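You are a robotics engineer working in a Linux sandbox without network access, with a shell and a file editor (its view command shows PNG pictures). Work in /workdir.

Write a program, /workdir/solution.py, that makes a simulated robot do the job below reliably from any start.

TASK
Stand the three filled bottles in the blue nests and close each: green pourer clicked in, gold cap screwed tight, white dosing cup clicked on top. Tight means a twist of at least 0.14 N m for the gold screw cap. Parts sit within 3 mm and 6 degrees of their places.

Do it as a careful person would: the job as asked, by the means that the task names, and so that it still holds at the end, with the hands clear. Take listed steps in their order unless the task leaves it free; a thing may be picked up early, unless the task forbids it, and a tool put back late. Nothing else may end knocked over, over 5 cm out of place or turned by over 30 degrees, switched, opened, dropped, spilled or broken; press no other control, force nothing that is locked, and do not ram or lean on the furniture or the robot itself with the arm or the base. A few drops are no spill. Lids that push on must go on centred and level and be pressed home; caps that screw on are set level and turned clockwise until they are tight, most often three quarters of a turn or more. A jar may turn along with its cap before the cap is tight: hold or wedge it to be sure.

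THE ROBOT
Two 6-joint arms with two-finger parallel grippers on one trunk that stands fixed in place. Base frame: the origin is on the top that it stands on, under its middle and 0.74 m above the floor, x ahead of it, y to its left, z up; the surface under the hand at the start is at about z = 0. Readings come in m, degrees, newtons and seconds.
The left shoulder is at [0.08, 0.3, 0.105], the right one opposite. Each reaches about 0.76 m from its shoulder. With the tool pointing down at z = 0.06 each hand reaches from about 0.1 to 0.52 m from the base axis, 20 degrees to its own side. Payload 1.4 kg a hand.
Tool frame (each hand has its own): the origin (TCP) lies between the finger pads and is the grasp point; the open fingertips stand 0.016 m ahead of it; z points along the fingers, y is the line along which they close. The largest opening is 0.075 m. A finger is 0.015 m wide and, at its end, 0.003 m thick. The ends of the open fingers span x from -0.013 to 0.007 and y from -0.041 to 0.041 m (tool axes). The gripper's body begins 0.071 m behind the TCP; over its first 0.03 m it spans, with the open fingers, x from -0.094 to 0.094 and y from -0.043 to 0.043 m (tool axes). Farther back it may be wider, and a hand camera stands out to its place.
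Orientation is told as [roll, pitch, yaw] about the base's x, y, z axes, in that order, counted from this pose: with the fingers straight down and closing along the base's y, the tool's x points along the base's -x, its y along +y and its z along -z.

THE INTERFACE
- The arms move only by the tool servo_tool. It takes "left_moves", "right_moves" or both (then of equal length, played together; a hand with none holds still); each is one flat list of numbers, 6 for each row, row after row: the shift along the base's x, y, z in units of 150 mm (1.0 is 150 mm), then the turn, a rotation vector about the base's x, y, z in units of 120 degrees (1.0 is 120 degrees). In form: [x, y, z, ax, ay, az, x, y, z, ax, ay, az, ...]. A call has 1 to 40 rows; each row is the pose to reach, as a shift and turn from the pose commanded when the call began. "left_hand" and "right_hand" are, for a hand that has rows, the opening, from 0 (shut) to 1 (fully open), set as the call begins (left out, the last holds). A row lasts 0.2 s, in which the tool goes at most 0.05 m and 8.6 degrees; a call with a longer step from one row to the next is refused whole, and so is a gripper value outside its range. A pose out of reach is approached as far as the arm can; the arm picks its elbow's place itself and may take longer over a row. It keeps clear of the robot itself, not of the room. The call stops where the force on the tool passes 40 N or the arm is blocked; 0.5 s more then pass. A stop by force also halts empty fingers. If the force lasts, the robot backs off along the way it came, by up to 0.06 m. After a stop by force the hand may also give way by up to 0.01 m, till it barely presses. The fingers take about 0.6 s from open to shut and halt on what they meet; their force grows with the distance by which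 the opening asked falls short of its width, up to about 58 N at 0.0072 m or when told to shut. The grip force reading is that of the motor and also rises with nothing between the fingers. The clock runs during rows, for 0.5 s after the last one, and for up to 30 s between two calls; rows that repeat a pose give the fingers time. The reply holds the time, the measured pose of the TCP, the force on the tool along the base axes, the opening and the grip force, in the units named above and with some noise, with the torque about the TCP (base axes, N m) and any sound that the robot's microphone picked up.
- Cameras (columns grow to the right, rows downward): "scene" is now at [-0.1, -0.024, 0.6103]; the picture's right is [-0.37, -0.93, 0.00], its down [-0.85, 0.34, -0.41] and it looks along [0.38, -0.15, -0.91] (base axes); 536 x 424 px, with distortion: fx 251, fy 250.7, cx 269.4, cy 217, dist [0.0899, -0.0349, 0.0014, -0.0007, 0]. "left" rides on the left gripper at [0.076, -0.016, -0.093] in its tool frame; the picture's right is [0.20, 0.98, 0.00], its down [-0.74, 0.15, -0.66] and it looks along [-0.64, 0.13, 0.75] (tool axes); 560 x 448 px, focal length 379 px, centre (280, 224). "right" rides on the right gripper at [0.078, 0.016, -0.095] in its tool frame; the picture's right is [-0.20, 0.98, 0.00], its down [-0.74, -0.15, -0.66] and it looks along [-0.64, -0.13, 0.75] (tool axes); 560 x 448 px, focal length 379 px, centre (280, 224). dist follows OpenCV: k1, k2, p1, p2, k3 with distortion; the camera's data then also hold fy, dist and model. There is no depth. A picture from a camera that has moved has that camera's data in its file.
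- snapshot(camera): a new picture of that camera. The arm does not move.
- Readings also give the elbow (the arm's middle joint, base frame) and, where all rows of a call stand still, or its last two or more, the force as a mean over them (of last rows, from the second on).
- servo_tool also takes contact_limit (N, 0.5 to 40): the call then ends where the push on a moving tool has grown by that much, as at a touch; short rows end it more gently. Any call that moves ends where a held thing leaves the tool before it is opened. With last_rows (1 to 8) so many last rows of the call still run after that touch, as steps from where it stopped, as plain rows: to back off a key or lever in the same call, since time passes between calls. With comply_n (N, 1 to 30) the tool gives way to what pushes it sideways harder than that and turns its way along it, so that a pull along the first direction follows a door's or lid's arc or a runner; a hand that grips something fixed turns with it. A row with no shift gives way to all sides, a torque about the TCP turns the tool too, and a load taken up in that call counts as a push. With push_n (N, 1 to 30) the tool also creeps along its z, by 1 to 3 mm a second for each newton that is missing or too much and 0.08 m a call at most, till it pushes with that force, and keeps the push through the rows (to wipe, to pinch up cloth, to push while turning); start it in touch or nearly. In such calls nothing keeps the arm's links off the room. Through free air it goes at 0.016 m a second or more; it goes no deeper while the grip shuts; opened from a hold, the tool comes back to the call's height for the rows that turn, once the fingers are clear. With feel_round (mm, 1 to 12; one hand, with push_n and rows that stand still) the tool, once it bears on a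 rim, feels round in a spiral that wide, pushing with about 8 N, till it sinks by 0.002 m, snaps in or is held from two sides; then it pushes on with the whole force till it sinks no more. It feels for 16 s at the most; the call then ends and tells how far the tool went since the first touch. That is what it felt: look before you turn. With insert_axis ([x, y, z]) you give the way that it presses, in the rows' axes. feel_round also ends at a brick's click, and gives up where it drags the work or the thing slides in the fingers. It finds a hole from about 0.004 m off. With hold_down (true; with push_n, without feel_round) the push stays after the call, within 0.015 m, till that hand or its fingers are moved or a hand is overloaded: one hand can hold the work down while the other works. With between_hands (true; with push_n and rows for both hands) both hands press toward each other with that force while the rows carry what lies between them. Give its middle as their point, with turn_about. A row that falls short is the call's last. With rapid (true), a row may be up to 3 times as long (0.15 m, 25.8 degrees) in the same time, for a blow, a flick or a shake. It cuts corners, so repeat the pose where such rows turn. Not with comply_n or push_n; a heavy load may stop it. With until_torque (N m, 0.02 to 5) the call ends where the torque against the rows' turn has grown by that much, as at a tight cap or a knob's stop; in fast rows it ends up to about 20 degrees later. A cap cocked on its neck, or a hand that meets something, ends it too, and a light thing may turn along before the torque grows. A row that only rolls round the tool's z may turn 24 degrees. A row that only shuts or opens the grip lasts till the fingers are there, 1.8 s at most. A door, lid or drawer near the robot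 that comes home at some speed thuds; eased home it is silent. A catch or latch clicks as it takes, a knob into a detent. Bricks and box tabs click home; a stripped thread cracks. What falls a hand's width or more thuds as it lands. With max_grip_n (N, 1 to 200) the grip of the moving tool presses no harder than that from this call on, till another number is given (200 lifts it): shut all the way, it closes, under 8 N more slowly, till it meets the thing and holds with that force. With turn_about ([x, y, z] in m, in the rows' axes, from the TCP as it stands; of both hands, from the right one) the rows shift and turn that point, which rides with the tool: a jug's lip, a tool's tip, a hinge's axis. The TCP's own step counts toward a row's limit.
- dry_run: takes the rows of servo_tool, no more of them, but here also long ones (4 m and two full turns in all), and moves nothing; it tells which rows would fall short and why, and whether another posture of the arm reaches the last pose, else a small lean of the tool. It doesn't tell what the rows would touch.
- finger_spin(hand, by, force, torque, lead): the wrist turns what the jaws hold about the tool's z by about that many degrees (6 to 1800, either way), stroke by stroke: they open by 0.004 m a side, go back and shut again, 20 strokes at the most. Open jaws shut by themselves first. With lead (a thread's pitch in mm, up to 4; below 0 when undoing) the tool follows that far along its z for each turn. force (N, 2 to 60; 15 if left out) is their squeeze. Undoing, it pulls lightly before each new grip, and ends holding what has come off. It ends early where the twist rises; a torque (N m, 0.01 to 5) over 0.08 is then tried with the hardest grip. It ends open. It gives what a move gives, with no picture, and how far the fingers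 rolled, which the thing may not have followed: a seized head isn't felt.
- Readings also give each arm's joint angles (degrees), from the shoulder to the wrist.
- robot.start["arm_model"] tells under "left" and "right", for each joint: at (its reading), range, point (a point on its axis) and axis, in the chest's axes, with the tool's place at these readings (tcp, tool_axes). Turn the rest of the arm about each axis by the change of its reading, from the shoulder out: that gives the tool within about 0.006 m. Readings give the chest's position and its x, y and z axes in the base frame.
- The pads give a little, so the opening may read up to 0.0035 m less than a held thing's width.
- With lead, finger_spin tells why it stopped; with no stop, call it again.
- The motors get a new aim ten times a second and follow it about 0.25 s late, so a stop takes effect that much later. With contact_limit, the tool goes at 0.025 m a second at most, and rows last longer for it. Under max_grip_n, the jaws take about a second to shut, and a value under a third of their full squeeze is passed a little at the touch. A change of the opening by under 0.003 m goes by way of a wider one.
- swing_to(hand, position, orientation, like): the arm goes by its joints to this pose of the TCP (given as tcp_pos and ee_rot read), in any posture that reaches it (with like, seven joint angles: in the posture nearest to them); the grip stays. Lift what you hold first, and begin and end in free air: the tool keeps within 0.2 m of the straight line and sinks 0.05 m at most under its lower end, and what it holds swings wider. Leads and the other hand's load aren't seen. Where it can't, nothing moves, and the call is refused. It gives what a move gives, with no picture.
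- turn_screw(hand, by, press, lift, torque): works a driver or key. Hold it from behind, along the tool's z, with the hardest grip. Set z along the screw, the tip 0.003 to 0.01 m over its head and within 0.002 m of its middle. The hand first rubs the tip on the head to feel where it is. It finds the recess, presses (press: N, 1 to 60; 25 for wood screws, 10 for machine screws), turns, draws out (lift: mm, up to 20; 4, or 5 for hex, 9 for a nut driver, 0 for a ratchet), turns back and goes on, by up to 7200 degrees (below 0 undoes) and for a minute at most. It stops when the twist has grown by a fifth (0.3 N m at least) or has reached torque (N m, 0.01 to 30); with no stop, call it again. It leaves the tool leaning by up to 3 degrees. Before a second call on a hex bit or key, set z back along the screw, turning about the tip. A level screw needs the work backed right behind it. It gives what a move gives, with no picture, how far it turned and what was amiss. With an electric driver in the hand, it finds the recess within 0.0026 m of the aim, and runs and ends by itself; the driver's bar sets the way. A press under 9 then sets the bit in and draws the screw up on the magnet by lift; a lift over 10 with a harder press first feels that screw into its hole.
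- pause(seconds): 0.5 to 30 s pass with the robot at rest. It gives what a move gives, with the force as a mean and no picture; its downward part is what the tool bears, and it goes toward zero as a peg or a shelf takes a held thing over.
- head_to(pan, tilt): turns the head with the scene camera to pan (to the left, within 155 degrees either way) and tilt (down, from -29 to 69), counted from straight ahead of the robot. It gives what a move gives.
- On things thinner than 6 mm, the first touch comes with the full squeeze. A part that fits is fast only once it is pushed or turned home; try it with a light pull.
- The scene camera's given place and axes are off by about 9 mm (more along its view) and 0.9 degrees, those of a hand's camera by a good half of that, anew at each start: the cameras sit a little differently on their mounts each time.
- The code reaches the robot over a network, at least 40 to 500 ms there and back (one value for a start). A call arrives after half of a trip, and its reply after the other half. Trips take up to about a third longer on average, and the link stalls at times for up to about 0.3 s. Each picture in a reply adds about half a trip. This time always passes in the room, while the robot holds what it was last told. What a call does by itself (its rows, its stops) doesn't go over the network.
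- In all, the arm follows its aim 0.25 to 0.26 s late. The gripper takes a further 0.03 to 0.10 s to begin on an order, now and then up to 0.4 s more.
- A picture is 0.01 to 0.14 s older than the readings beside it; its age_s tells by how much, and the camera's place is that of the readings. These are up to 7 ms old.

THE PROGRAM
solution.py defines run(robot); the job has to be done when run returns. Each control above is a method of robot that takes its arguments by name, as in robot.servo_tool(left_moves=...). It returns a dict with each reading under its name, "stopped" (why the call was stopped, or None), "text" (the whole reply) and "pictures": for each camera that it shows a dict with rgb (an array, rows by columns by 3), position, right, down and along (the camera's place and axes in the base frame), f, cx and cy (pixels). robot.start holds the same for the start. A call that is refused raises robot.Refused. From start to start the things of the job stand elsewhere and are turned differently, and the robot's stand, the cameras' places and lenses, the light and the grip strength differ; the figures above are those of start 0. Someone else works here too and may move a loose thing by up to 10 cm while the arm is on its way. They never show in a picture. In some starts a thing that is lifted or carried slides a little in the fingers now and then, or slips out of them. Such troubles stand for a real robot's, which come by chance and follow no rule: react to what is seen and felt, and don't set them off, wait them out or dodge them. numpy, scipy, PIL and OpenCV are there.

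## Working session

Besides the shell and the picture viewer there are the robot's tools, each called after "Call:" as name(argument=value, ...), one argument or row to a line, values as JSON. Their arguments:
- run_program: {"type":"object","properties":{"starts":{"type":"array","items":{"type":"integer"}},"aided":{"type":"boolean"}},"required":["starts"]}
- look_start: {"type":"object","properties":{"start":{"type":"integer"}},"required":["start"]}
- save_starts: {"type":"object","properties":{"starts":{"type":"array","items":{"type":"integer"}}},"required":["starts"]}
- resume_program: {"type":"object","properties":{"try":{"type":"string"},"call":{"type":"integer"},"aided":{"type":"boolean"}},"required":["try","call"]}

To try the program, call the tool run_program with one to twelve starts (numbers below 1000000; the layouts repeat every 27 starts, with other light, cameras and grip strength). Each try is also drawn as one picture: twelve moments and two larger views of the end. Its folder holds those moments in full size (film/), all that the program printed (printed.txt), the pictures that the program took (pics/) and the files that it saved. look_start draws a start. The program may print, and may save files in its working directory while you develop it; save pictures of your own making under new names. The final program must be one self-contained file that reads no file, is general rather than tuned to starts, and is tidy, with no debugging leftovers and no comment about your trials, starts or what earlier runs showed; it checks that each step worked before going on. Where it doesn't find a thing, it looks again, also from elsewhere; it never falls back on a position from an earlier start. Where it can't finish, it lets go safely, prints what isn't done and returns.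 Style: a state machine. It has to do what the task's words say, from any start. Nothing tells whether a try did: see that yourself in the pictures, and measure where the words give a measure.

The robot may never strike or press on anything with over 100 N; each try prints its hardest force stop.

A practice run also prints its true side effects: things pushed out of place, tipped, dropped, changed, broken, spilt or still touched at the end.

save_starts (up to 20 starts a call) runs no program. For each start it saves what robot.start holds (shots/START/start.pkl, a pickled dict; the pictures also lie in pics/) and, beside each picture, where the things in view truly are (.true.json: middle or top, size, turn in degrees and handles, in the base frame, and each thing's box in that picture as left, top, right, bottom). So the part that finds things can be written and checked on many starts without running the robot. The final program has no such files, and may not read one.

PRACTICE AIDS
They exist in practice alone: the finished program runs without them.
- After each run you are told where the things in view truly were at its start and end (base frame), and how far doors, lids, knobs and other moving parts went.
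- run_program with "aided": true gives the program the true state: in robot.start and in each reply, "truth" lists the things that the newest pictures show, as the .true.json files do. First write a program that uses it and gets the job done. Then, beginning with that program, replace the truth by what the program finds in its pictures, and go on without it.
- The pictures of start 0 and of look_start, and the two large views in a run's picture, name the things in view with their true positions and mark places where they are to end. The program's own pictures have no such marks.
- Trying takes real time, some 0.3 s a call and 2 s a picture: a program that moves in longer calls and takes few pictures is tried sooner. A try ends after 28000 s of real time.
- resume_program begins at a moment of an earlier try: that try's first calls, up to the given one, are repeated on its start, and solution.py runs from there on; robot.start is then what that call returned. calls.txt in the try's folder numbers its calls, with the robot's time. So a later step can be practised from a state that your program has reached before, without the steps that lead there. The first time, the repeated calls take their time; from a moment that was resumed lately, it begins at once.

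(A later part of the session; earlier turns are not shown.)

```bash
cd /workdir; cat src/p5_job.py
```

```text
from p4_arm import *  # build: drop


# ---------------------------------------------------------------- the job

class Part:
    """How a kind of part is handled. Lengths are in mm: the TCP's height over the foot and the width when
    held, and the foot's height where it first touches its place, where it has gone in, and where it ends."""

    def __init__(self, name, kind, hold, width, entry, inside, seat, squeeze, press, snaps=False):
        self.name, self.kind, self.shape = name, kind, CLOSE_SHAPES[kind]
        self.lean = rad(1) if kind == "bottle" else 1e-5
        self.hold, self.width, self.entry, self.inside, self.seat = np.array([hold, width, entry, inside, seat]) * 1e-3
        self.squeeze, self.press, self.snaps = squeeze, press, snaps


STEPS = [Part("bottle", "bottle", 50, 34, 32, 12, 8, squeeze=30, press=2),
         Part("pourer", "pourer", 28, 20.2, 101, 97.5, 92, squeeze=30, press=11, snaps=True),
         Part("screw cap", "cap", 22, 26.6, 110, 96.5, 94, squeeze=200, press=4),
         Part("dosing cup", "cup", 22, 33, 113.5, 94, 89.5, squeeze=30, press=15, snaps=True)]
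BOTTLE, POURER, CAP, CUP = STEPS
CAP_HOME = 0.0895
TIGHT = 0.22  # N m, well over the twist asked for because the reading is rough
CAP_PRESS, WEDGE_PUSH, WEDGE_LEAN = 20, 13, rad(4.5)
NESTS = 3
# Offsets in mm, along the hand's x and y, at which a part that stays on the rim is tried again.
PECKS = np.array([(0, 0), (0, 0), (1.3, 0), (-1.3, 0), (0, 1.2), (0, -1.2), (2.6, 0), (-2.6, 0)]) * 1e-3
# Views as (radius, azimuth, height, hand's turn, pitch), for the right arm; they mirror for the left.
SURVEY = ([(0.19, azimuth, 0.165, 0, 0) for azimuth in np.linspace(-95, 95, 9)]
          + [(0.21, azimuth, 0.16, -80, 0) for azimuth in (70, 35, 0, -35)]
          + [(0.21, azimuth, 0.16, 80, 0) for azimuth in (-70, -35, 0, 35)]
          + [(0.21, 35, 0.19, 20, -15), (0.21, -50, 0.19, -20, -15)])
SEARCH = [(radius, azimuth, height, turned, pitch) for azimuth in range(-105, 106, 15)
          for radius, height, turned, pitch in ((0.2, 0.19, 0, -15), (0.17, 0.16, 0, 0))] + SURVEY[9:17]


class Lost(Exception):
    """The part is no longer in the hand."""


class Held:
    """A part in the hand: its foot and axis in the camera's axes, kept up to date from pictures."""

    def __init__(self, part, arm, fit, pitch):
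        self.part, self.arm, self.calibration, self.pitch = part, arm, arm.calibration, pitch
        self.foot, self.axis = fit.foot, fit.axis

    @property
    def middle(self):
        return self.foot + self.axis * self.part.shape.middle

    def in_tool(self):
        place, axes = self.calibration.mount()
        return place + axes @ self.foot, axes @ self.axis

    def spheres(self):
        (foot, axis), shape = self.in_tool(), self.part.shape
        return [(*(foot + axis * z), shape.radius) for z in np.arange(0.6 * shape.radius, shape.height, 0.015)]

    def gauge(self, picture):
        """Follow any sliding in the fingers; false if the part isn't seen."""
        shape, (across, between, _) = self.part.shape, self.calibration.mount()[1]
        spans = np.array([0.012 * self.axis, 0.006 * across, 0.0015 * between])
        rough = scan(picture, shape, self.foot - 0.003 * self.axis, self.axis, spans)
        fit = Fit(picture, shape, rough, self.axis, lean=self.part.lean)
        trace(self, "gauge", fit)  # build: drop
        if fit.match < 0.45:
            return False
        shift, ray = fit.foot - self.foot, unit(self.middle)
        deeper = ray * (shift @ ray)
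        slid = norm(shift - 0.65 * deeper) > 0.0008
        self.foot, self.axis = fit.foot if slid else fit.foot - deeper, fit.axis
        return True

    def pose(self, foot, yaw, most_lean=rad(6)):
        """The tool's pose that stands the part on this spot: upright, or leaning as little as the wrist allows."""
        own_foot, axis = self.in_tool()
        upright = tool_down(yaw, self.pitch)
        upright = turn(np.cross(upright @ axis, UP)) @ upright
        hinge = about(2, self.arm.chain.bearing(foot)[1])[:, 1]
        rots = turn(-np.outer(np.linspace(0, most_lean, 13), hinge)) @ upright
        places = foot - rots @ own_foot
        best = np.argmax(within_limits(self.calibration.joints_for(places, rots)))
        return places[best], rots[best]

    @property
    def height(self):
        tcp, rot = self.arm.pose
        return (tcp + rot @ self.in_tool()[0])[2]


class Job:
    """The state machine. Each state is a method that returns the next one, or None at the end."""

    def __init__(self, robot):
        self.arms = [Arm(robot, hand) for hand in ("right", "left")]
        self.arms.sort(key=lambda arm: -blue_near(robot.start["pictures"]["scene"], arm.chain))
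        self.things, self.nests, self.notes = [], [], []
        self.part = self.target = self.source = self.nest = self.spot = self.held = self.yaw = self.pitch = None
        self.felt_home, self.attempts, self.turns_left = False, 0, 0.0
        self.tries = {part: 0 for part in STEPS}
        self.given_up = set()

    @property
    def arm(self):
        return self.arms[0]

    @property
    def calibration(self):
        return self.arm.calibration

    def run(self):
        state, mishaps = self.survey, 0
        while state and mishaps < 25:
            try:
                trace(self, state)  # build: drop
                state = state()
            except (Halt, Lost) as trouble:
                print(f"{state.__name__}: {trouble}")
                state, mishaps = self.recover, mishaps + 1
        self.report()

    # ------------------------------------------------------------ knowledge

    def loose(self, kind=None):
        return [thing for thing in self.things if not thing.gone and thing.kind != "nest" and kind in (None, thing.kind)]

    def open_nests(self, part):
        return [nest for nest in self.nests if len(nest.stack) == STEPS.index(part) and nest not in self.given_up]

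    def planner(self, opening, without=None):
        cylinders = [(*thing.foot[:2], thing.shape.radius, thing.foot[2] + thing.shape.height)
                     for thing in self.loose() + self.nests if thing is not without]
        cylinders += [(*nest.foot[:2], 0.018, nest.stack[-1].seat + nest.stack[-1].shape.height)
                      for nest in self.nests if nest.stack and nest is not without]
        return Planner(self.arm, cylinders, opening, self.held.spheres() if self.held else ())

    def observe(self):
        """Take a picture and bring the map up to date with it; things that should show but don't are dropped."""
        picture = self.arm.snapshot()
        fits = [fit for fit in self.calibration.detect(picture, 0.06) if fit.shape.kind == "nest" or all(
            norm((self.calibration.place_of(fit) - nest.foot)[:2]) > 0.03 for nest in self.nests)]
        gather(self.calibration, fits, self.things, 0.01)
        place, axes = self.calibration.camera(picture.q)
        standing = [(thing.foot, thing.shape) for thing in self.loose()]
        standing += [(nest.foot + UP * done.seat, done.shape) for nest in self.nests for done in nest.stack]
        for thing in self.loose():
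            core = (solid(thing.shape.core, thing.foot, UP) - place) @ axes
            if thing.fits[-1].picture is picture:
                thing.doubt = 0
            elif 0.05 < core[:, 2].min() < 0.4 and picture.shows(picture.project(core)).mean() > 0.95:
                nearer = [(solid(np.concatenate(shape.bulk), foot, UP) - place) @ axes for foot, shape in standing
                          if norm(foot - place) < norm(thing.foot - place) - 0.005]
                hidden = picture.covered([body for body in nearer if body[:, 2].min() > 0.02])
                thing.doubt += picture.shows(picture.project(core), hidden).mean() > 0.9
                thing.gone = thing.doubt >= min(len(thing.fits), 2)
        self.calibration.adjust(self.things)
        return picture

    def find_place(self, picture):
        """The point on the bench under the middle of the nest, or of the bottle in it; None if that doesn't show."""
        calibration, nest = self.calibration, self.nest
        place, axes = calibration.camera(picture.q)
        parts = STEPS[:STEPS.index(self.part) + (not self.held)]
        bodies = [[(solid(piece, nest.foot + UP * z, UP) - place) @ axes for piece in part.shape.bulk
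                   for z in (part.seat, min(part.seat, CAP_HOME))] for part in parts]
        in_hand = [solid(piece, self.held.foot, self.held.axis) for piece in self.part.shape.bulk] if self.held else []
        fit = calibration.locate(picture, nest.shape, nest.foot, 0.006, 0.003, picture.covered(sum(bodies, in_hand), 4))
        foot = calibration.place_of(fit)
        trace(self, "target", fit, foot)  # build: drop
        seen = fit.match * fit.seen > 0.25
        if self.part is BOTTLE:
            return foot if seen else None
        foot, seat = foot if seen else nest.foot, UP * BOTTLE.seat
        fit = calibration.locate(picture, SHOULDER_RING, foot + seat, 0.006, 0, picture.covered(sum(bodies[1:], in_hand), 4))
        trace(self, "target", fit, calibration.place_of(fit))  # build: drop
        return calibration.place_of(fit) - seat if fit.match * fit.seen > 0.17 else None

    # ------------------------------------------------------------ moves

    def view(self, arm, radius, azimuth, height, turned, pitch):
        azimuth, turned = rad(azimuth) * -arm.chain.side, rad(turned) * -arm.chain.side
        return arm.reach(arm.chain.polar(radius, azimuth, height), tool_down(azimuth + turned, rad(pitch)), rad(12))

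    def go(self, goal, then=(), opening=None):
        """Travel to the goal's joints if there is a clear way there, and on through then; false if not."""
        pitch = self.held.pitch if self.held else 0.0
        legs = self.planner(opening or self.arm.opening).route(goal, pitch)
        if legs is None or not self.arm.accepts([*legs, *then]):
            return False
        if opening:
            self.arm.grip(opening)
        self.arm.travel([[q] for q in legs], 0.022 if self.held else 0.035)
        return True

    def rise(self, height):
        """Straight up, as far toward this height as the arm gets."""
        tcp, rot = self.arm.pose
        heights = np.linspace(0, max(height - tcp[2], 0), 9)[1:]
        column = self.arm.reach(tcp + np.outer(heights, UP), rot, rad(12))
        column = column[np.cumprod(np.isfinite(column[:, 0])) > 0]
        if len(column):
            self.arm.play(column + self.arm.trim, 0.015)

    def check_grip(self):
        if self.arm.opening < self.held.part.width - 0.006:
            self.held = None
            raise Lost(f"the {self.part.name} has left the hand")

    # ------------------------------------------------------------ states

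    def survey(self):
        """Look round with the arm next to the nests, which also calibrates it."""
        for arm in self.arms:
            azimuth = deg(arm.chain.bearing(arm.pose[0])[1]) * -arm.chain.side
            arm.travel([[self.view(arm, arm.chain.bearing(arm.pose[0])[0], azimuth, 0.15, 0, 0)],
                        [self.view(arm, 0.19, azimuth, 0.165, 0, 0)]])
        for _ in self.arms:
            arm, idle = self.arms
            idle.travel([[self.view(idle, 0.19, -75, 0.165, 0, 0)]])
            pictures = []
            for view in SURVEY:
                arm.travel([[self.view(arm, *view)]], 0.035)
                pictures.append(arm.snapshot())
            arm.calibration.learn_mount(pictures, arm.opening)
            for picture in pictures:
                arm.calibration.hide_fingers(picture, arm.opening)
            self.things = map_out(arm.calibration, pictures)
            self.nests = sorted((thing for thing in self.things if thing.kind == "nest"), key=lambda nest: -len(nest.fits))[:NESTS]
            if len(self.nests) > 1:
                break
            self.arms.reverse()
        return self.choose

    def choose(self):
        """Settle on the next kind of part and the one of them to take."""
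        self.nests += [thing for thing in self.things if thing.kind == "nest" and thing not in self.nests][:NESTS - len(self.nests)]
        self.part, self.nest = next((part for part in STEPS if self.open_nests(part)), None), None
        if self.part is None:
            return self.withdraw
        self.tries[self.part] += 1
        if self.tries[self.part] > 12:
            self.given_up.update(self.open_nests(self.part))
            return self.choose
        return self.search if self.lacking() else self.approach

    def lacking(self):
        return len(self.nests) < NESTS or len(self.loose(self.part.kind)) < len(self.open_nests(self.part))

    def search(self):
        """Look from more places, beginning near where such a part was last seen, until none is missing."""
        missed = [thing for thing in self.things if thing.kind == self.part.kind]
        last = self.target.foot if self.target in missed else missed[0].foot if missed else self.arm.pose[0]
        azimuth = deg(self.arm.chain.bearing(last)[1]) * -self.arm.chain.side
        for view in sorted(SEARCH, key=lambda view: abs(view[1] + 0.5 * view[3] - azimuth)):
            if self.go(self.view(self.arm, *view), opening=FULL_OPENING):
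                self.observe()
                if not self.lacking():
                    break
        if not self.loose(self.part.kind):
            self.given_up.update(self.open_nests(self.part))
            return self.choose
        return self.approach

    def column(self, foot, yaw, pitch):
        """Joints from above a part down to the grasp."""
        heights = self.part.hold + np.linspace(0.075 if self.part is BOTTLE else 0.06, 0, 7)
        return self.arm.reach(foot + np.outer(heights, UP), tool_down(yaw, pitch), rad(12))

    def grasps(self, thing):
        """Ways to take a thing, each (cost, yaw, pitch): upright fingers and wide gaps are best."""
        planner = self.planner(self.part.width + 0.026, without=thing)
        radius, azimuth = self.arm.chain.bearing(thing.foot)
        farther = self.arm.chain.polar(radius + 0.006, azimuth, thing.foot[2] + self.part.hold + 0.004)
        ways = []
        for pitch in (0, -10, -20, -30, -40):
            for turned in range(-105, 106, 15):
                yaw = azimuth + rad(turned)
                if np.isfinite(self.arm.reach(farther, tool_down(yaw, rad(pitch)))).all():
                    gap = planner.clearance(self.column(thing.foot, yaw, rad(pitch)))
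                    if gap > 0.003:
                        ways.append((3 * abs(pitch) + 0.25 * abs(turned) + 4e3 * max(0.015 - gap, 0), yaw, rad(pitch)))
        return ways

    def approach(self):
        """Go above the part that is easiest to take, and look at it."""
        ways = [(cost + 200 * self.arm.chain.bearing(thing.foot)[0] + 60 * thing.doubt + 60 / len(thing.fits), yaw, pitch, thing)
                for thing in self.loose(self.part.kind) for cost, yaw, pitch in self.grasps(thing)]
< truncated lines 289-323 >
...pshot(), part.shape, foot, 0.005, 0.003, lean=part.lean)
        trace(self, "gripped", fit, foot)  # build: drop
        if fit.match < 0.5 or abs(arm.opening - part.width) > 0.003:
            raise Lost(f"the {part.name} isn't properly in the fingers")
        self.held = Held(part, arm, fit, self.pitch)
        self.rise(foot[2] + part.hold + 0.07)
        return self.carry

    def carry(self):
        """Take the part to just above a nest that waits for it, with the hand turned so that it has room there."""
        arm, chain = self.arm, self.arm.chain
        self.check_grip()
        nests = sorted(self.open_nests(self.part), key=lambda nest: chain.bearing(nest.foot)[0], reverse=bool(self.held.pitch))
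        for self.nest in nests:
            radius, azimuth = chain.bearing(self.nest.foot)
            planner = self.planner(self.part.width + 0.014, without=self.nest)
            for inward in (0.012, 0.005, 0.0):
                for turned in sorted(np.arange(-90, 91, 7.5), key=lambda turned: abs(turned - 12 * chain.side)):
                    self.yaw = azimuth + rad(turned)
                    feet = [(radius, self.part.entry + 0.012, 12), (radius, self.part.entry + 0.003, 6), (radius - inward, self.part.entry, 12),
                            (radius - inward, self.part.seat, 3)]
                    path = np.array([arm.reach(*self.held.pose(chain.polar(r, azimuth, z), self.yaw, rad(lean)))
                                     for r, z, lean in feet])
                    if planner.clearance(path) > 0.005 and self.go(path[0], path[1:]):
                        return self.insert
        return self.set_down

    def align(self, peck):
        """Bring the part's foot just over its place, going by pictures that show both; returns that place."""
        spot = None
        for _ in range(4):
            self.check_grip()
            picture = self.arm.snapshot()
            found = self.find_place(picture) if self.held.gauge(picture) else None
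            if found is None:
                break
            spot = found + tool_down(self.yaw)[:, :2] @ peck
            tcp, rot = self.held.pose(spot + UP * (self.part.entry + 0.003), self.yaw)
            trace(self, "align", tcp)  # build: drop
            if norm((tcp - self.arm.pose[0]) * [1, 1, 0.3]) < 0.0006:
                break
            self.arm.settle(tcp, rot, 0.0004)
        return spot

    def lower(self, spot):
        """Let the part down in steps, wiggling it where it catches; true once it has gone in."""
        part, arm, held = self.part, self.arm, self.held
        height, wiggles, snaps = part.entry, 2, arm.snaps
        while height > part.seat - 0.001 and arm.snaps == snaps:
            height = max(height - 0.0045, part.seat - 0.001)
            arm.move(*held.pose(spot + UP * height, self.yaw), step=0.004)
            trace(self, "lower", height, spot)  # build: drop
            while held.height - spot[2] > max(height + 0.003, part.inside) and arm.snaps == snaps:
                if not wiggles:
                    return False
                wiggles -= 1
                self.wiggle(np.r_[spot[:2], held.height - 0.004])
                trace(self, "wiggled", height, spot)  # build: drop
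        return True

    def wiggle(self, foot):
        """Twist the lightly pressed part to and fro while its foot goes round a small spiral."""
        share = np.linspace(0, 1, 25)[1:]
        spiral = 0.003 * np.sin(np.pi * share)[:, None] * np.c_[np.cos(4 * np.pi * share), np.sin(4 * np.pi * share), 0 * share]
        for twist in rad([8, 4, 0]):
            yaws = self.yaw - twist * np.sin(6 * np.pi * share)
            path = [self.arm.loaded(*self.held.pose(foot + offset, yaw), np.zeros(3)) for offset, yaw in zip(spiral, yaws)]
            if self.arm.first_short(path) is None:
                return self.arm.send(path + path[-1:])

    def insert(self):
        """Put the part in its place and press it home; where it stays on the rim, lift it and try again."""
        part, arm, snaps = self.part, self.arm, self.arm.snaps
        for peck in PECKS:
            spot = self.align(peck)
            if spot is not None and self.lower(spot):
                break
            arm.move(*self.held.pose(self.nest.foot + UP * (part.entry + 0.012), self.yaw, rad(12)))
        else:
            return self.set_down
        for strength in (1, 1.6)[:1 + part.snaps]:
            if arm.snaps == snaps:
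                self.press(self.held.pose(spot + UP * part.seat, self.yaw), part.press * strength)
        self.felt_home, self.attempts = part is BOTTLE or part.snaps and arm.snaps > snaps, 0
        arm.grip(part.width + 0.016)
        self.held = None
        return self.inspect

    def press(self, pose, force):
        """Press down with this force from the height at which the tool is, then ease off."""
        for push in (force, force, 0):
            self.arm.move(np.r_[pose[0][:2], self.arm.pose[0][2]], pose[1], -UP * push, 0.005)
            trace(self, "pressed", push / 1e3, self.nest.foot)  # build: drop

    def sight_on_nest(self):
        """The place under the part that is on the nest and the height of its foot, or None if it doesn't show."""
        part, picture = self.part, self.arm.snapshot()
        spot, shape = self.find_place(picture), MOUNTED_SHAPES[part.kind]
        if spot is None:
            return None
        fit = self.calibration.locate(picture, shape, spot + UP * (part.seat + 0.004), 0.004, 0.01)
        eye = self.calibration.camera(picture.q)[0]
        ray = self.calibration.place_of(fit) + UP * shape.middle - eye
        foot = eye + ray * ((spot - eye)[:2] @ ray[:2]) / (ray[:2] @ ray[:2]) - UP * shape.middle
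        trace(self, "mounted", fit, foot, spot)  # build: drop
        if fit.match < 0.5:
            return None
        return spot, (self.calibration.place_of(fit) if part is BOTTLE else foot)[2] - spot[2]

    def inspect(self):
        """Look at the part on the nest, and see to whatever it still needs."""
        part, arm = self.part, self.arm
        self.rise(part.seat + part.shape.height + 0.028)
        sight = self.sight_on_nest()
        for height in (0.03, 0.045):
            if sight is None:
                above = self.nest.foot + UP * (part.seat + part.shape.height + height)
                arm.travel([[arm.reach(above, tool_down(self.yaw), rad(12))]])
                sight = self.sight_on_nest()
        if sight is None:
            if self.felt_home and part.snaps:
                self.nest.stack.append(part)
            return self.choose
        self.spot, height = sight
        self.attempts += 1
        home = CAP_HOME if part is CAP else part.seat
        if self.felt_home and height < home + (0.006 if part is BOTTLE else 0.003):
            self.nest.stack.append(part)
        elif self.attempts > 5:
            self.given_up.add(self.nest)
        elif height > part.inside + 0.003:
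            arm.move(self.spot + UP * (height + part.hold), tool_down(self.yaw))
            self.pitch = 0.0
            return self.grasp(self.spot + UP * height)
        elif part is CAP:
            self.turns_left = (height - CAP_HOME) / 0.003
            return self.screw
        else:
            return self.press_home
        return self.choose

    def press_home(self):
        """Press the part down with the fingertips."""
        part, arm, snaps = self.part, self.arm, self.arm.snaps
        tcp, rot = self.spot + UP * (part.seat + part.shape.height + 0.016), tool_down(self.yaw)
        arm.settle(tcp + UP * 0.012, rot)
        arm.grip(0.014)
        arm.move(tcp, rot, step=0.004)
        self.press((tcp, rot), 2 if part is BOTTLE else 14 + 5 * self.attempts)
        self.felt_home = arm.snaps > snaps or part is BOTTLE or self.attempts > 2
        arm.move(tcp + UP * 0.012, rot)
        arm.grip(part.width + 0.016)
        return self.inspect

    def screwing_aim(self, yaw, press=0, side=0):
        """The aim that presses on the cap; side (1 or -1) leans it toward one finger, to wedge the bottle in its nest."""
        sideways = tool_down(yaw)[:, 1] * side
        tcp = self.spot + UP * (CAP_HOME + CAP.hold + 0.002) + 0.006 * sideways
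        rot = turn(np.cross(UP, sideways) * WEDGE_LEAN) @ tool_down(yaw)
        return self.arm.loaded(tcp, rot, WEDGE_PUSH * sideways - press * UP)

    def stroke_range(self, side):
        """The highest and lowest yaw, from the present one, through which the hand can turn the cap."""
        ends = []
        for sense in (1, -1):
            yaws, count = self.yaw + sense * rad(np.arange(0, 200, 5)), 40
            for load in ((0, 0), (CAP_PRESS, side)):
                path = np.array([self.screwing_aim(yaw, *load) for yaw in yaws[:count]])
                count = int(np.cumprod(within_limits(path)).sum())
                short = self.arm.first_short(path[:count]) if count else None
                count = max(count if short is None else short - 1, 1)
            ends.append(yaws[count - 1])
        trace(self, "range", *ends)  # build: drop
        return ends

    def screw(self):
        """Turn the cap down stroke by stroke, pressing so that the bottle stays put."""
        self.arm.settle(self.spot + UP * (CAP_HOME + CAP.hold + 0.002), tool_down(self.yaw), 0.0008)
        high, low = self.stroke_range(0)
        wanted = np.clip(self.turns_left, 0, 1.5) * 2 * np.pi
        strokes = int(np.ceil(wanted / max(high - low, rad(10))))
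        for _ in range(strokes):
            angle = min(wanted / strokes, high - low)
            self.stroke((high + low + angle) / 2, angle, 0)
        return self.tighten

    def tighten(self):
        """Wedge the bottle and turn on until the twist rises."""
        azimuth = self.arm.chain.bearing(self.spot)[1]
        side, (high, low) = max(((side, self.stroke_range(side)) for side in (1, -1)), key=lambda way: way[1][0] - way[1][1])
        angle = min(high - low, rad(75))
        start = np.clip(azimuth + angle / 2, low + angle, high)
        for _ in range(int(rad(300) / max(angle, rad(20)))):
            self.felt_home = self.stroke(start, angle, side)
            if self.felt_home:
                break
        return self.inspect

    def stroke(self, start, angle, side):
        """Grip the cap at the start yaw, turn it clockwise and let go; true if the twist rose to that of a tight cap."""
        arm, tight = self.arm, False
        arm.play([self.screwing_aim(yaw) for yaw in np.linspace(self.yaw, start, 30)])
        self.yaw = start
        arm.grip(0, CAP.squeeze)
        if abs(arm.opening - CAP.width) > 0.003:
            raise Lost("the screw cap isn't between the fingers")
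        arm.play([self.screwing_aim(start, CAP_PRESS, side)], 0.012)
        trace(self, "turned", side)  # build: drop
        path = [self.screwing_aim(yaw, CAP_PRESS, side) for yaw in np.linspace(start, start - angle, 38)]
        try:
            arm.send(path, until_torque=TIGHT) if side else arm.play(path)
        except Halt as stop:
            trace(self, "halt", str(stop))  # build: drop
            if not re.search("torque|twist", str(stop)):
                raise
            tight = True
        self.yaw = start + wrap(yaw_of(arm.pose[1]) - start + angle / 2) - angle / 2
        trace(self, "turned", side)  # build: drop
        arm.play([self.screwing_aim(self.yaw)], 0.012)
        arm.grip(CAP.width + 0.016)
        trace(self, "turned", 9)  # build: drop
        return tight

    def set_down(self):
        """Stand the part on the bench again, if it was far off then nearer, to take it anew."""
        held, arm = self.held, self.arm
        azimuth = arm.chain.bearing(self.source)[1]
        spots = [arm.chain.polar(r, azimuth + rad(aside), 0) for aside in (0, 10, -10, 20, -20) for r in (0.38, 0.34, 0.3)]
        spots = [spot for spot in spots if all(norm((thing.foot - spot)[:2]) > (0.06 if thing.kind == "bottle" else 0.1)
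                                               for thing in self.loose() + self.nests)]
        planner, self.nest = self.planner(held.part.width + 0.02), None
        for spot in spots if held.pitch else [self.source] + spots:
            for turned in sorted(range(-105, 106, 15), key=abs):
                tcp, rot = held.pose(spot, arm.chain.bearing(spot)[1] + rad(turned))
                column = arm.reach(tcp + np.outer(np.linspace(0.06, 0.012, 7), UP), rot, rad(12))
                if np.isfinite(arm.reach(tcp, rot)).all() and planner.clearance(column) > 0.003 and self.go(column[0], column[1:]):
                    self.yaw = arm.chain.bearing(spot)[1] + rad(turned)
                    held.gauge(arm.snapshot())
                    tcp, rot = held.pose(spot, self.yaw)
                    arm.settle(tcp + UP * 0.012, rot, 0.001)
                    arm.move(tcp, rot, -3 * UP, 0.004)
                    arm.grip(held.part.width + 0.02)
                    self.held = None
                    self.rise(tcp[2] + 0.07)
                    self.observe()
                    return self.choose
        raise Halt("no clear way to set the part down")

    def recover(self):
        """After a mishap: take the load off, get clear, and carry on from what the hand holds."""
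        arm = self.arm
        arm.play([arm.q], 0.01)
        if self.held and arm.opening < self.held.part.width - 0.006:
            self.held = None
        if not self.held:
            arm.grip(max(arm.opening, self.part.width + 0.02) if self.part else FULL_OPENING)
        self.rise(0.15)
        if self.held:
            return self.carry
        if self.nest:
            self.felt_home = False
            return self.inspect
        return self.choose if self.things else self.survey

    def withdraw(self):
        azimuth = deg(self.arm.chain.bearing(self.arm.pose[0])[1]) * -self.arm.chain.side
        self.go(self.view(self.arm, RING, min(azimuth, -60), CRUISE, 0, 0))

    def report(self):
        for number in range(NESTS):
            done = len(self.nests[number].stack) if number < len(self.nests) else 0
            if done < len(STEPS):
                self.notes.append(f"nest {number + 1} lacks its " + ", ".join(part.name for part in STEPS[done:]))
        print("Not done: " + "; ".join(self.notes) if self.notes else "All three bottles stand closed in their nests.")


def blue_near(scene, chain):
    """How many strongly blue pixels of the scene picture lie on the bench near an arm's base."""
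    hue, saturation, value = cv2.split(cv2.cvtColor(scene["rgb"], cv2.COLOR_RGB2HSV))
    rows, columns = np.nonzero((hue > 97) & (hue < 116) & (saturation > 150) & (value > 90))
    place, axes = camera_pose(scene)
    rays = np.c_[(columns - scene["cx"]) / scene["f"], (rows - scene["cy"]) / scene["f"], np.ones(len(rows))] @ axes.T
    return np.sum(chain.bearing(place + rays * (0.025 - place[2]) / rays[:, 2:])[0] < 0.28)


def run(robot):
    Job(robot).run()
```

```bash
cd /workdir; sed -n 283,328p src/p5_job.py; cat dev/harness.py; cat dev/summ.py; cat dev/tr.sh
```

```text
        return ways

    def approach(self):
        """Go above the part that is easiest to take, and look at it."""
        ways = [(cost + 200 * self.arm.chain.bearing(thing.foot)[0] + 60 * thing.doubt + 60 / len(thing.fits), yaw, pitch, thing)
                for thing in self.loose(self.part.kind) for cost, yaw, pitch in self.grasps(thing)]
        for _, self.yaw, self.pitch, self.target in sorted(ways, key=lambda way: way[0])[:40]:
            column = self.column(self.target.foot, self.yaw, self.pitch)
            if self.go(column[0], column[1:], self.part.width + 0.026):
                break
        else:
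            raise Halt(f"no clear way to a {self.part.name}")
        picture = self.observe()
        if self.target.fits[-1].picture is not picture:
            self.target.gone = True
            return self.choose
        return self.pick

    def pick(self):
        """Come down round the part and take it."""
        arm, thing = self.arm, self.target
        foot = self.calibration.place_of(thing.fits[-1], thing.shape.floor)
        column = self.column(foot, self.yaw, self.pitch)
        if self.planner(arm.opening, without=thing).clearance(column) < 0.002:
            return self.choose
        arm.play(column, 0.015)
        thing.gone, self.source = True, foot
        return self.grasp(foot)

    def grasp(self, foot):
        """With the fingers round the part: centre on it by eye, grip it, note how it sits in the hand, and lift."""
        part, arm = self.part, self.arm
        fit = self.calibration.locate(arm.snapshot(), part.shape, foot, 0.008, 0.006)
        trace(self, "grasp", fit, foot)  # build: drop
        if fit.match < 0.5:
            self.rise(foot[2] + part.hold + 0.07)
            return self.choose
        foot = self.calibration.place_of(fit)
        arm.settle(foot + UP * part.hold, tool_down(self.yaw, self.pitch), 0.0008)
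        arm.grip(0, part.squeeze)
        fit = self.calibration.locate(arm.snapshot(), part.shape, foot, 0.005, 0.003, lean=part.lean)
        trace(self, "gripped", fit, foot)  # build: drop
        if fit.match < 0.5 or abs(arm.opening - part.width) > 0.003:
            raise Lost(f"the {part.name} isn't properly in the fingers")
        self.held = Held(part, arm, fit, self.pitch)
        self.rise(foot[2] + part.hold + 0.07)
"""Practice harness: runs src/ with tracing and a recorder."""
import sys,traceback,re;sys.path[:0]=['/workdir/dev','/workdir/src']
import numpy as np,p5_job as J
from p5_job import *
from rec import Rec,things
np.set_printoptions(precision=1,suppress=True,linewidth=200)
LOG=open('trace.txt','w');R=None
def truth_near(job,word,p):
    for n,kw,d in R.log[::-1]:
        T=[t for t in things(d) if word in t['name']]
        if n=='snapshot':
            if not T:return ''
            t=min(T,key=lambda t:norm(np.array(t['centre'])-p));return f"T[{word} {t['centre']} yaw{t['yaw']:.0f} tilt{t['tilt']} z{t['foot_top_z'][0]}]"
    return ''
W=dict(bottle='amber',pourer='pourer',cap='gold',cup='dosing')
def trace(job,what,*a):
    if what=='gauge':
        G[0]=a[0];return
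    arm=job.arm;tcp,rot=arm.pose;t=next((d['time_s'] for n,kw,d in R.log[::-1] if 'time_s' in d),0);o=''
    if callable(what) and what.__name__=='choose':R.dump()
    if callable(what): o=f"== {what.__name__} {job.part.name if job.part else ''} tcp{tcp*1e3} "+' '.join(f'{k}{len(job.loose(k))}' for k in W)
    elif what=='target': o=f"  target {a[0].shape.kind} m{a[0].match:.2f} s{a[0].seen:.2f} rel nest {(a[1]-job.nest.foot)*1e3}"
    elif what in('grasp','gripped'):
        f=a[0];c=job.calibration;o=f"  {what} m{f.match:.2f} s{f.seen:.2f} moved {(c.place_of(f)-a[1])*1e3} in tool {(c.place_of(f)-tcp)@rot*1e3} op {arm.opening} yaw {deg(job.yaw-arm.chain.bearing(tcp)[1]):.0f} pitch {deg(job.pitch):.0f} r {arm.chain.bearing(tcp)[0]:.3f}"
    elif what=='align': o=f"  align m{G[0].match:.2f} err {(a[0]-tcp)@rot*1e3} held {job.held.in_tool()[0]*1e3} ax{deg(job.held.in_tool()[1][:2])} yaw {deg(job.yaw-arm.chain.bearing(tcp)[1]):.0f} r {arm.chain.bearing(tcp)[0]:.3f} z {job.held.height*1e3:.1f} "+truth_near(job,W[job.part.kind],tcp)
    elif what in('lower','wiggled','pressed'):
        f=(tcp+rot@job.held.in_tool()[0] if job.held else tcp)-a[1];o=f"  {what} {a[0]*1e3:.1f} foot {f[2]*1e3:.1f} off{(f@tool_down(job.yaw))[:2]*1e3} F{arm.wrench[:3]} snaps {arm.snaps}"
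    elif what=='mounted': o=f"  mounted m{a[0].match:.2f} {(a[1]-a[2])*1e3} own {(job.calibration.place_of(a[0])-a[2])*1e3} "+truth_near(job,W[job.part.kind],a[1])
    elif what=='range': o=f"  range {deg(np.array(a)-arm.chain.bearing(tcp)[1])}"
    elif what=='turned':
        o=f"  turned side {a[0]} yaw {deg(job.yaw):.0f} Tz {arm.wrench[5]:.2f} F{arm.wrench[:3]@rot} off {(tcp-job.spot)@tool_down(job.yaw)*1e3} op {arm.opening}"
        if R.start.get('truth') and PEEK:
            R.snapshot(camera=arm.hand);R.log[-1][1]['peek']=1;g,b=(nearest(w,tcp) for w in('gold','amber'))
            if g and b:o+=f" T rel {(b['yaw']-g['yaw'])%360:.0f} bottle {b['yaw']:.0f} tilt {b['tilt']} z {g['foot_top_z'][0]}"
    else: o=f"  {what} {a}"
    print(f'{len(R.log)-1:4d} {t:5.0f} {o}',file=LOG,flush=True)
G=[None]
def nearest(word,p):
    return min([t for t in things(R.log[-1][2]) if word in t['name']],key=lambda t:norm(np.array(t['centre'])-p),default=None)
PEEK=False
J.trace=trace
def run(robot):
    global R
    R=Rec(robot)
    import builtins
    def both(*a,**k): builtins.print(*a,**k);builtins.print('!!',*a,file=LOG,flush=True)
    J.print=both
    try: J.run(R)
    except Exception: both(traceback.format_exc()[-1200:])
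    for i,(n,kw,d) in enumerate(R.log):
        for l in d.get('text','').split('\n'):
            if l.startswith('heard') and 'snap' not in l: both('call',i,l)
    R.dump()
"""compact summary of traces: python summ.py 023"""
import sys,glob,re,os
for d in sorted(sum((glob.glob(f'/workdir/runs/{a}*') for a in sys.argv[1:]),[])):
    if not os.path.exists(d+'/trace.txt'):continue
    L=open(d+'/trace.txt').read().split('\n');o='';turns=[];rel=None;kind='';notes=[]
    for l in L:
        m=re.search(r'== (\w+) (\w*)',l)
        if m:
            st,k=m.groups();k=dict(bottle='B',pourer='P',screw='C',dosing='D').get(k,'')
            if st=='pick':
                o+=' '+k;rel=None
                if k=='C':turns.append(0)
            o+=dict(search='[search]',set_down='[down]',recover='[rec]',press_home='[poke]').get(st,'');first=True
        elif ' gripped ' in l:
            p=re.search(r'pitch (-?\d+)',l)[1];o+='' if p in('0','-0') else f'({p})'
        elif ' wiggled ' in l:o+='w'
        elif ' align ' in l:
            if not first and not prev_align:o+='^'
            first=False
        elif ' turned ' in l:
            m=re.search(r'T rel (\d+)',l)
            if m:
                r=int(m[1])
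                if rel is not None:turns[-1]+=(r-rel+45)%360-45
                rel=r
            if 'side 9' in l:o+='s'
        elif ' halt ' in l:o+='T'
        elif l.startswith('!!') or l.startswith('  File') or 'Error' in l:notes.append(l[:170])
        if ' target ' not in l:prev_align=' align ' in l
    print(os.path.basename(d),re.sub(r's{4,}',lambda m:f's{len(m[0])}',o),'turn',turns if any(turns) else '')
    for n in notes[:8]+notes[8:][-1:]:
        if 'All three' not in n:print('    ',n)
#!/bin/bash
# tr.sh RUN FROM TO [pattern to drop]
awk -v a=$2 -v b=$3 '$1+0==$1{n=$1} n>=a&&n<=b' /workdir/runs/$1/trace.txt | grep -vE "${4:-target}" | sed 's/  */ /g;s/\[ /[/g' | cut -c1-200
```

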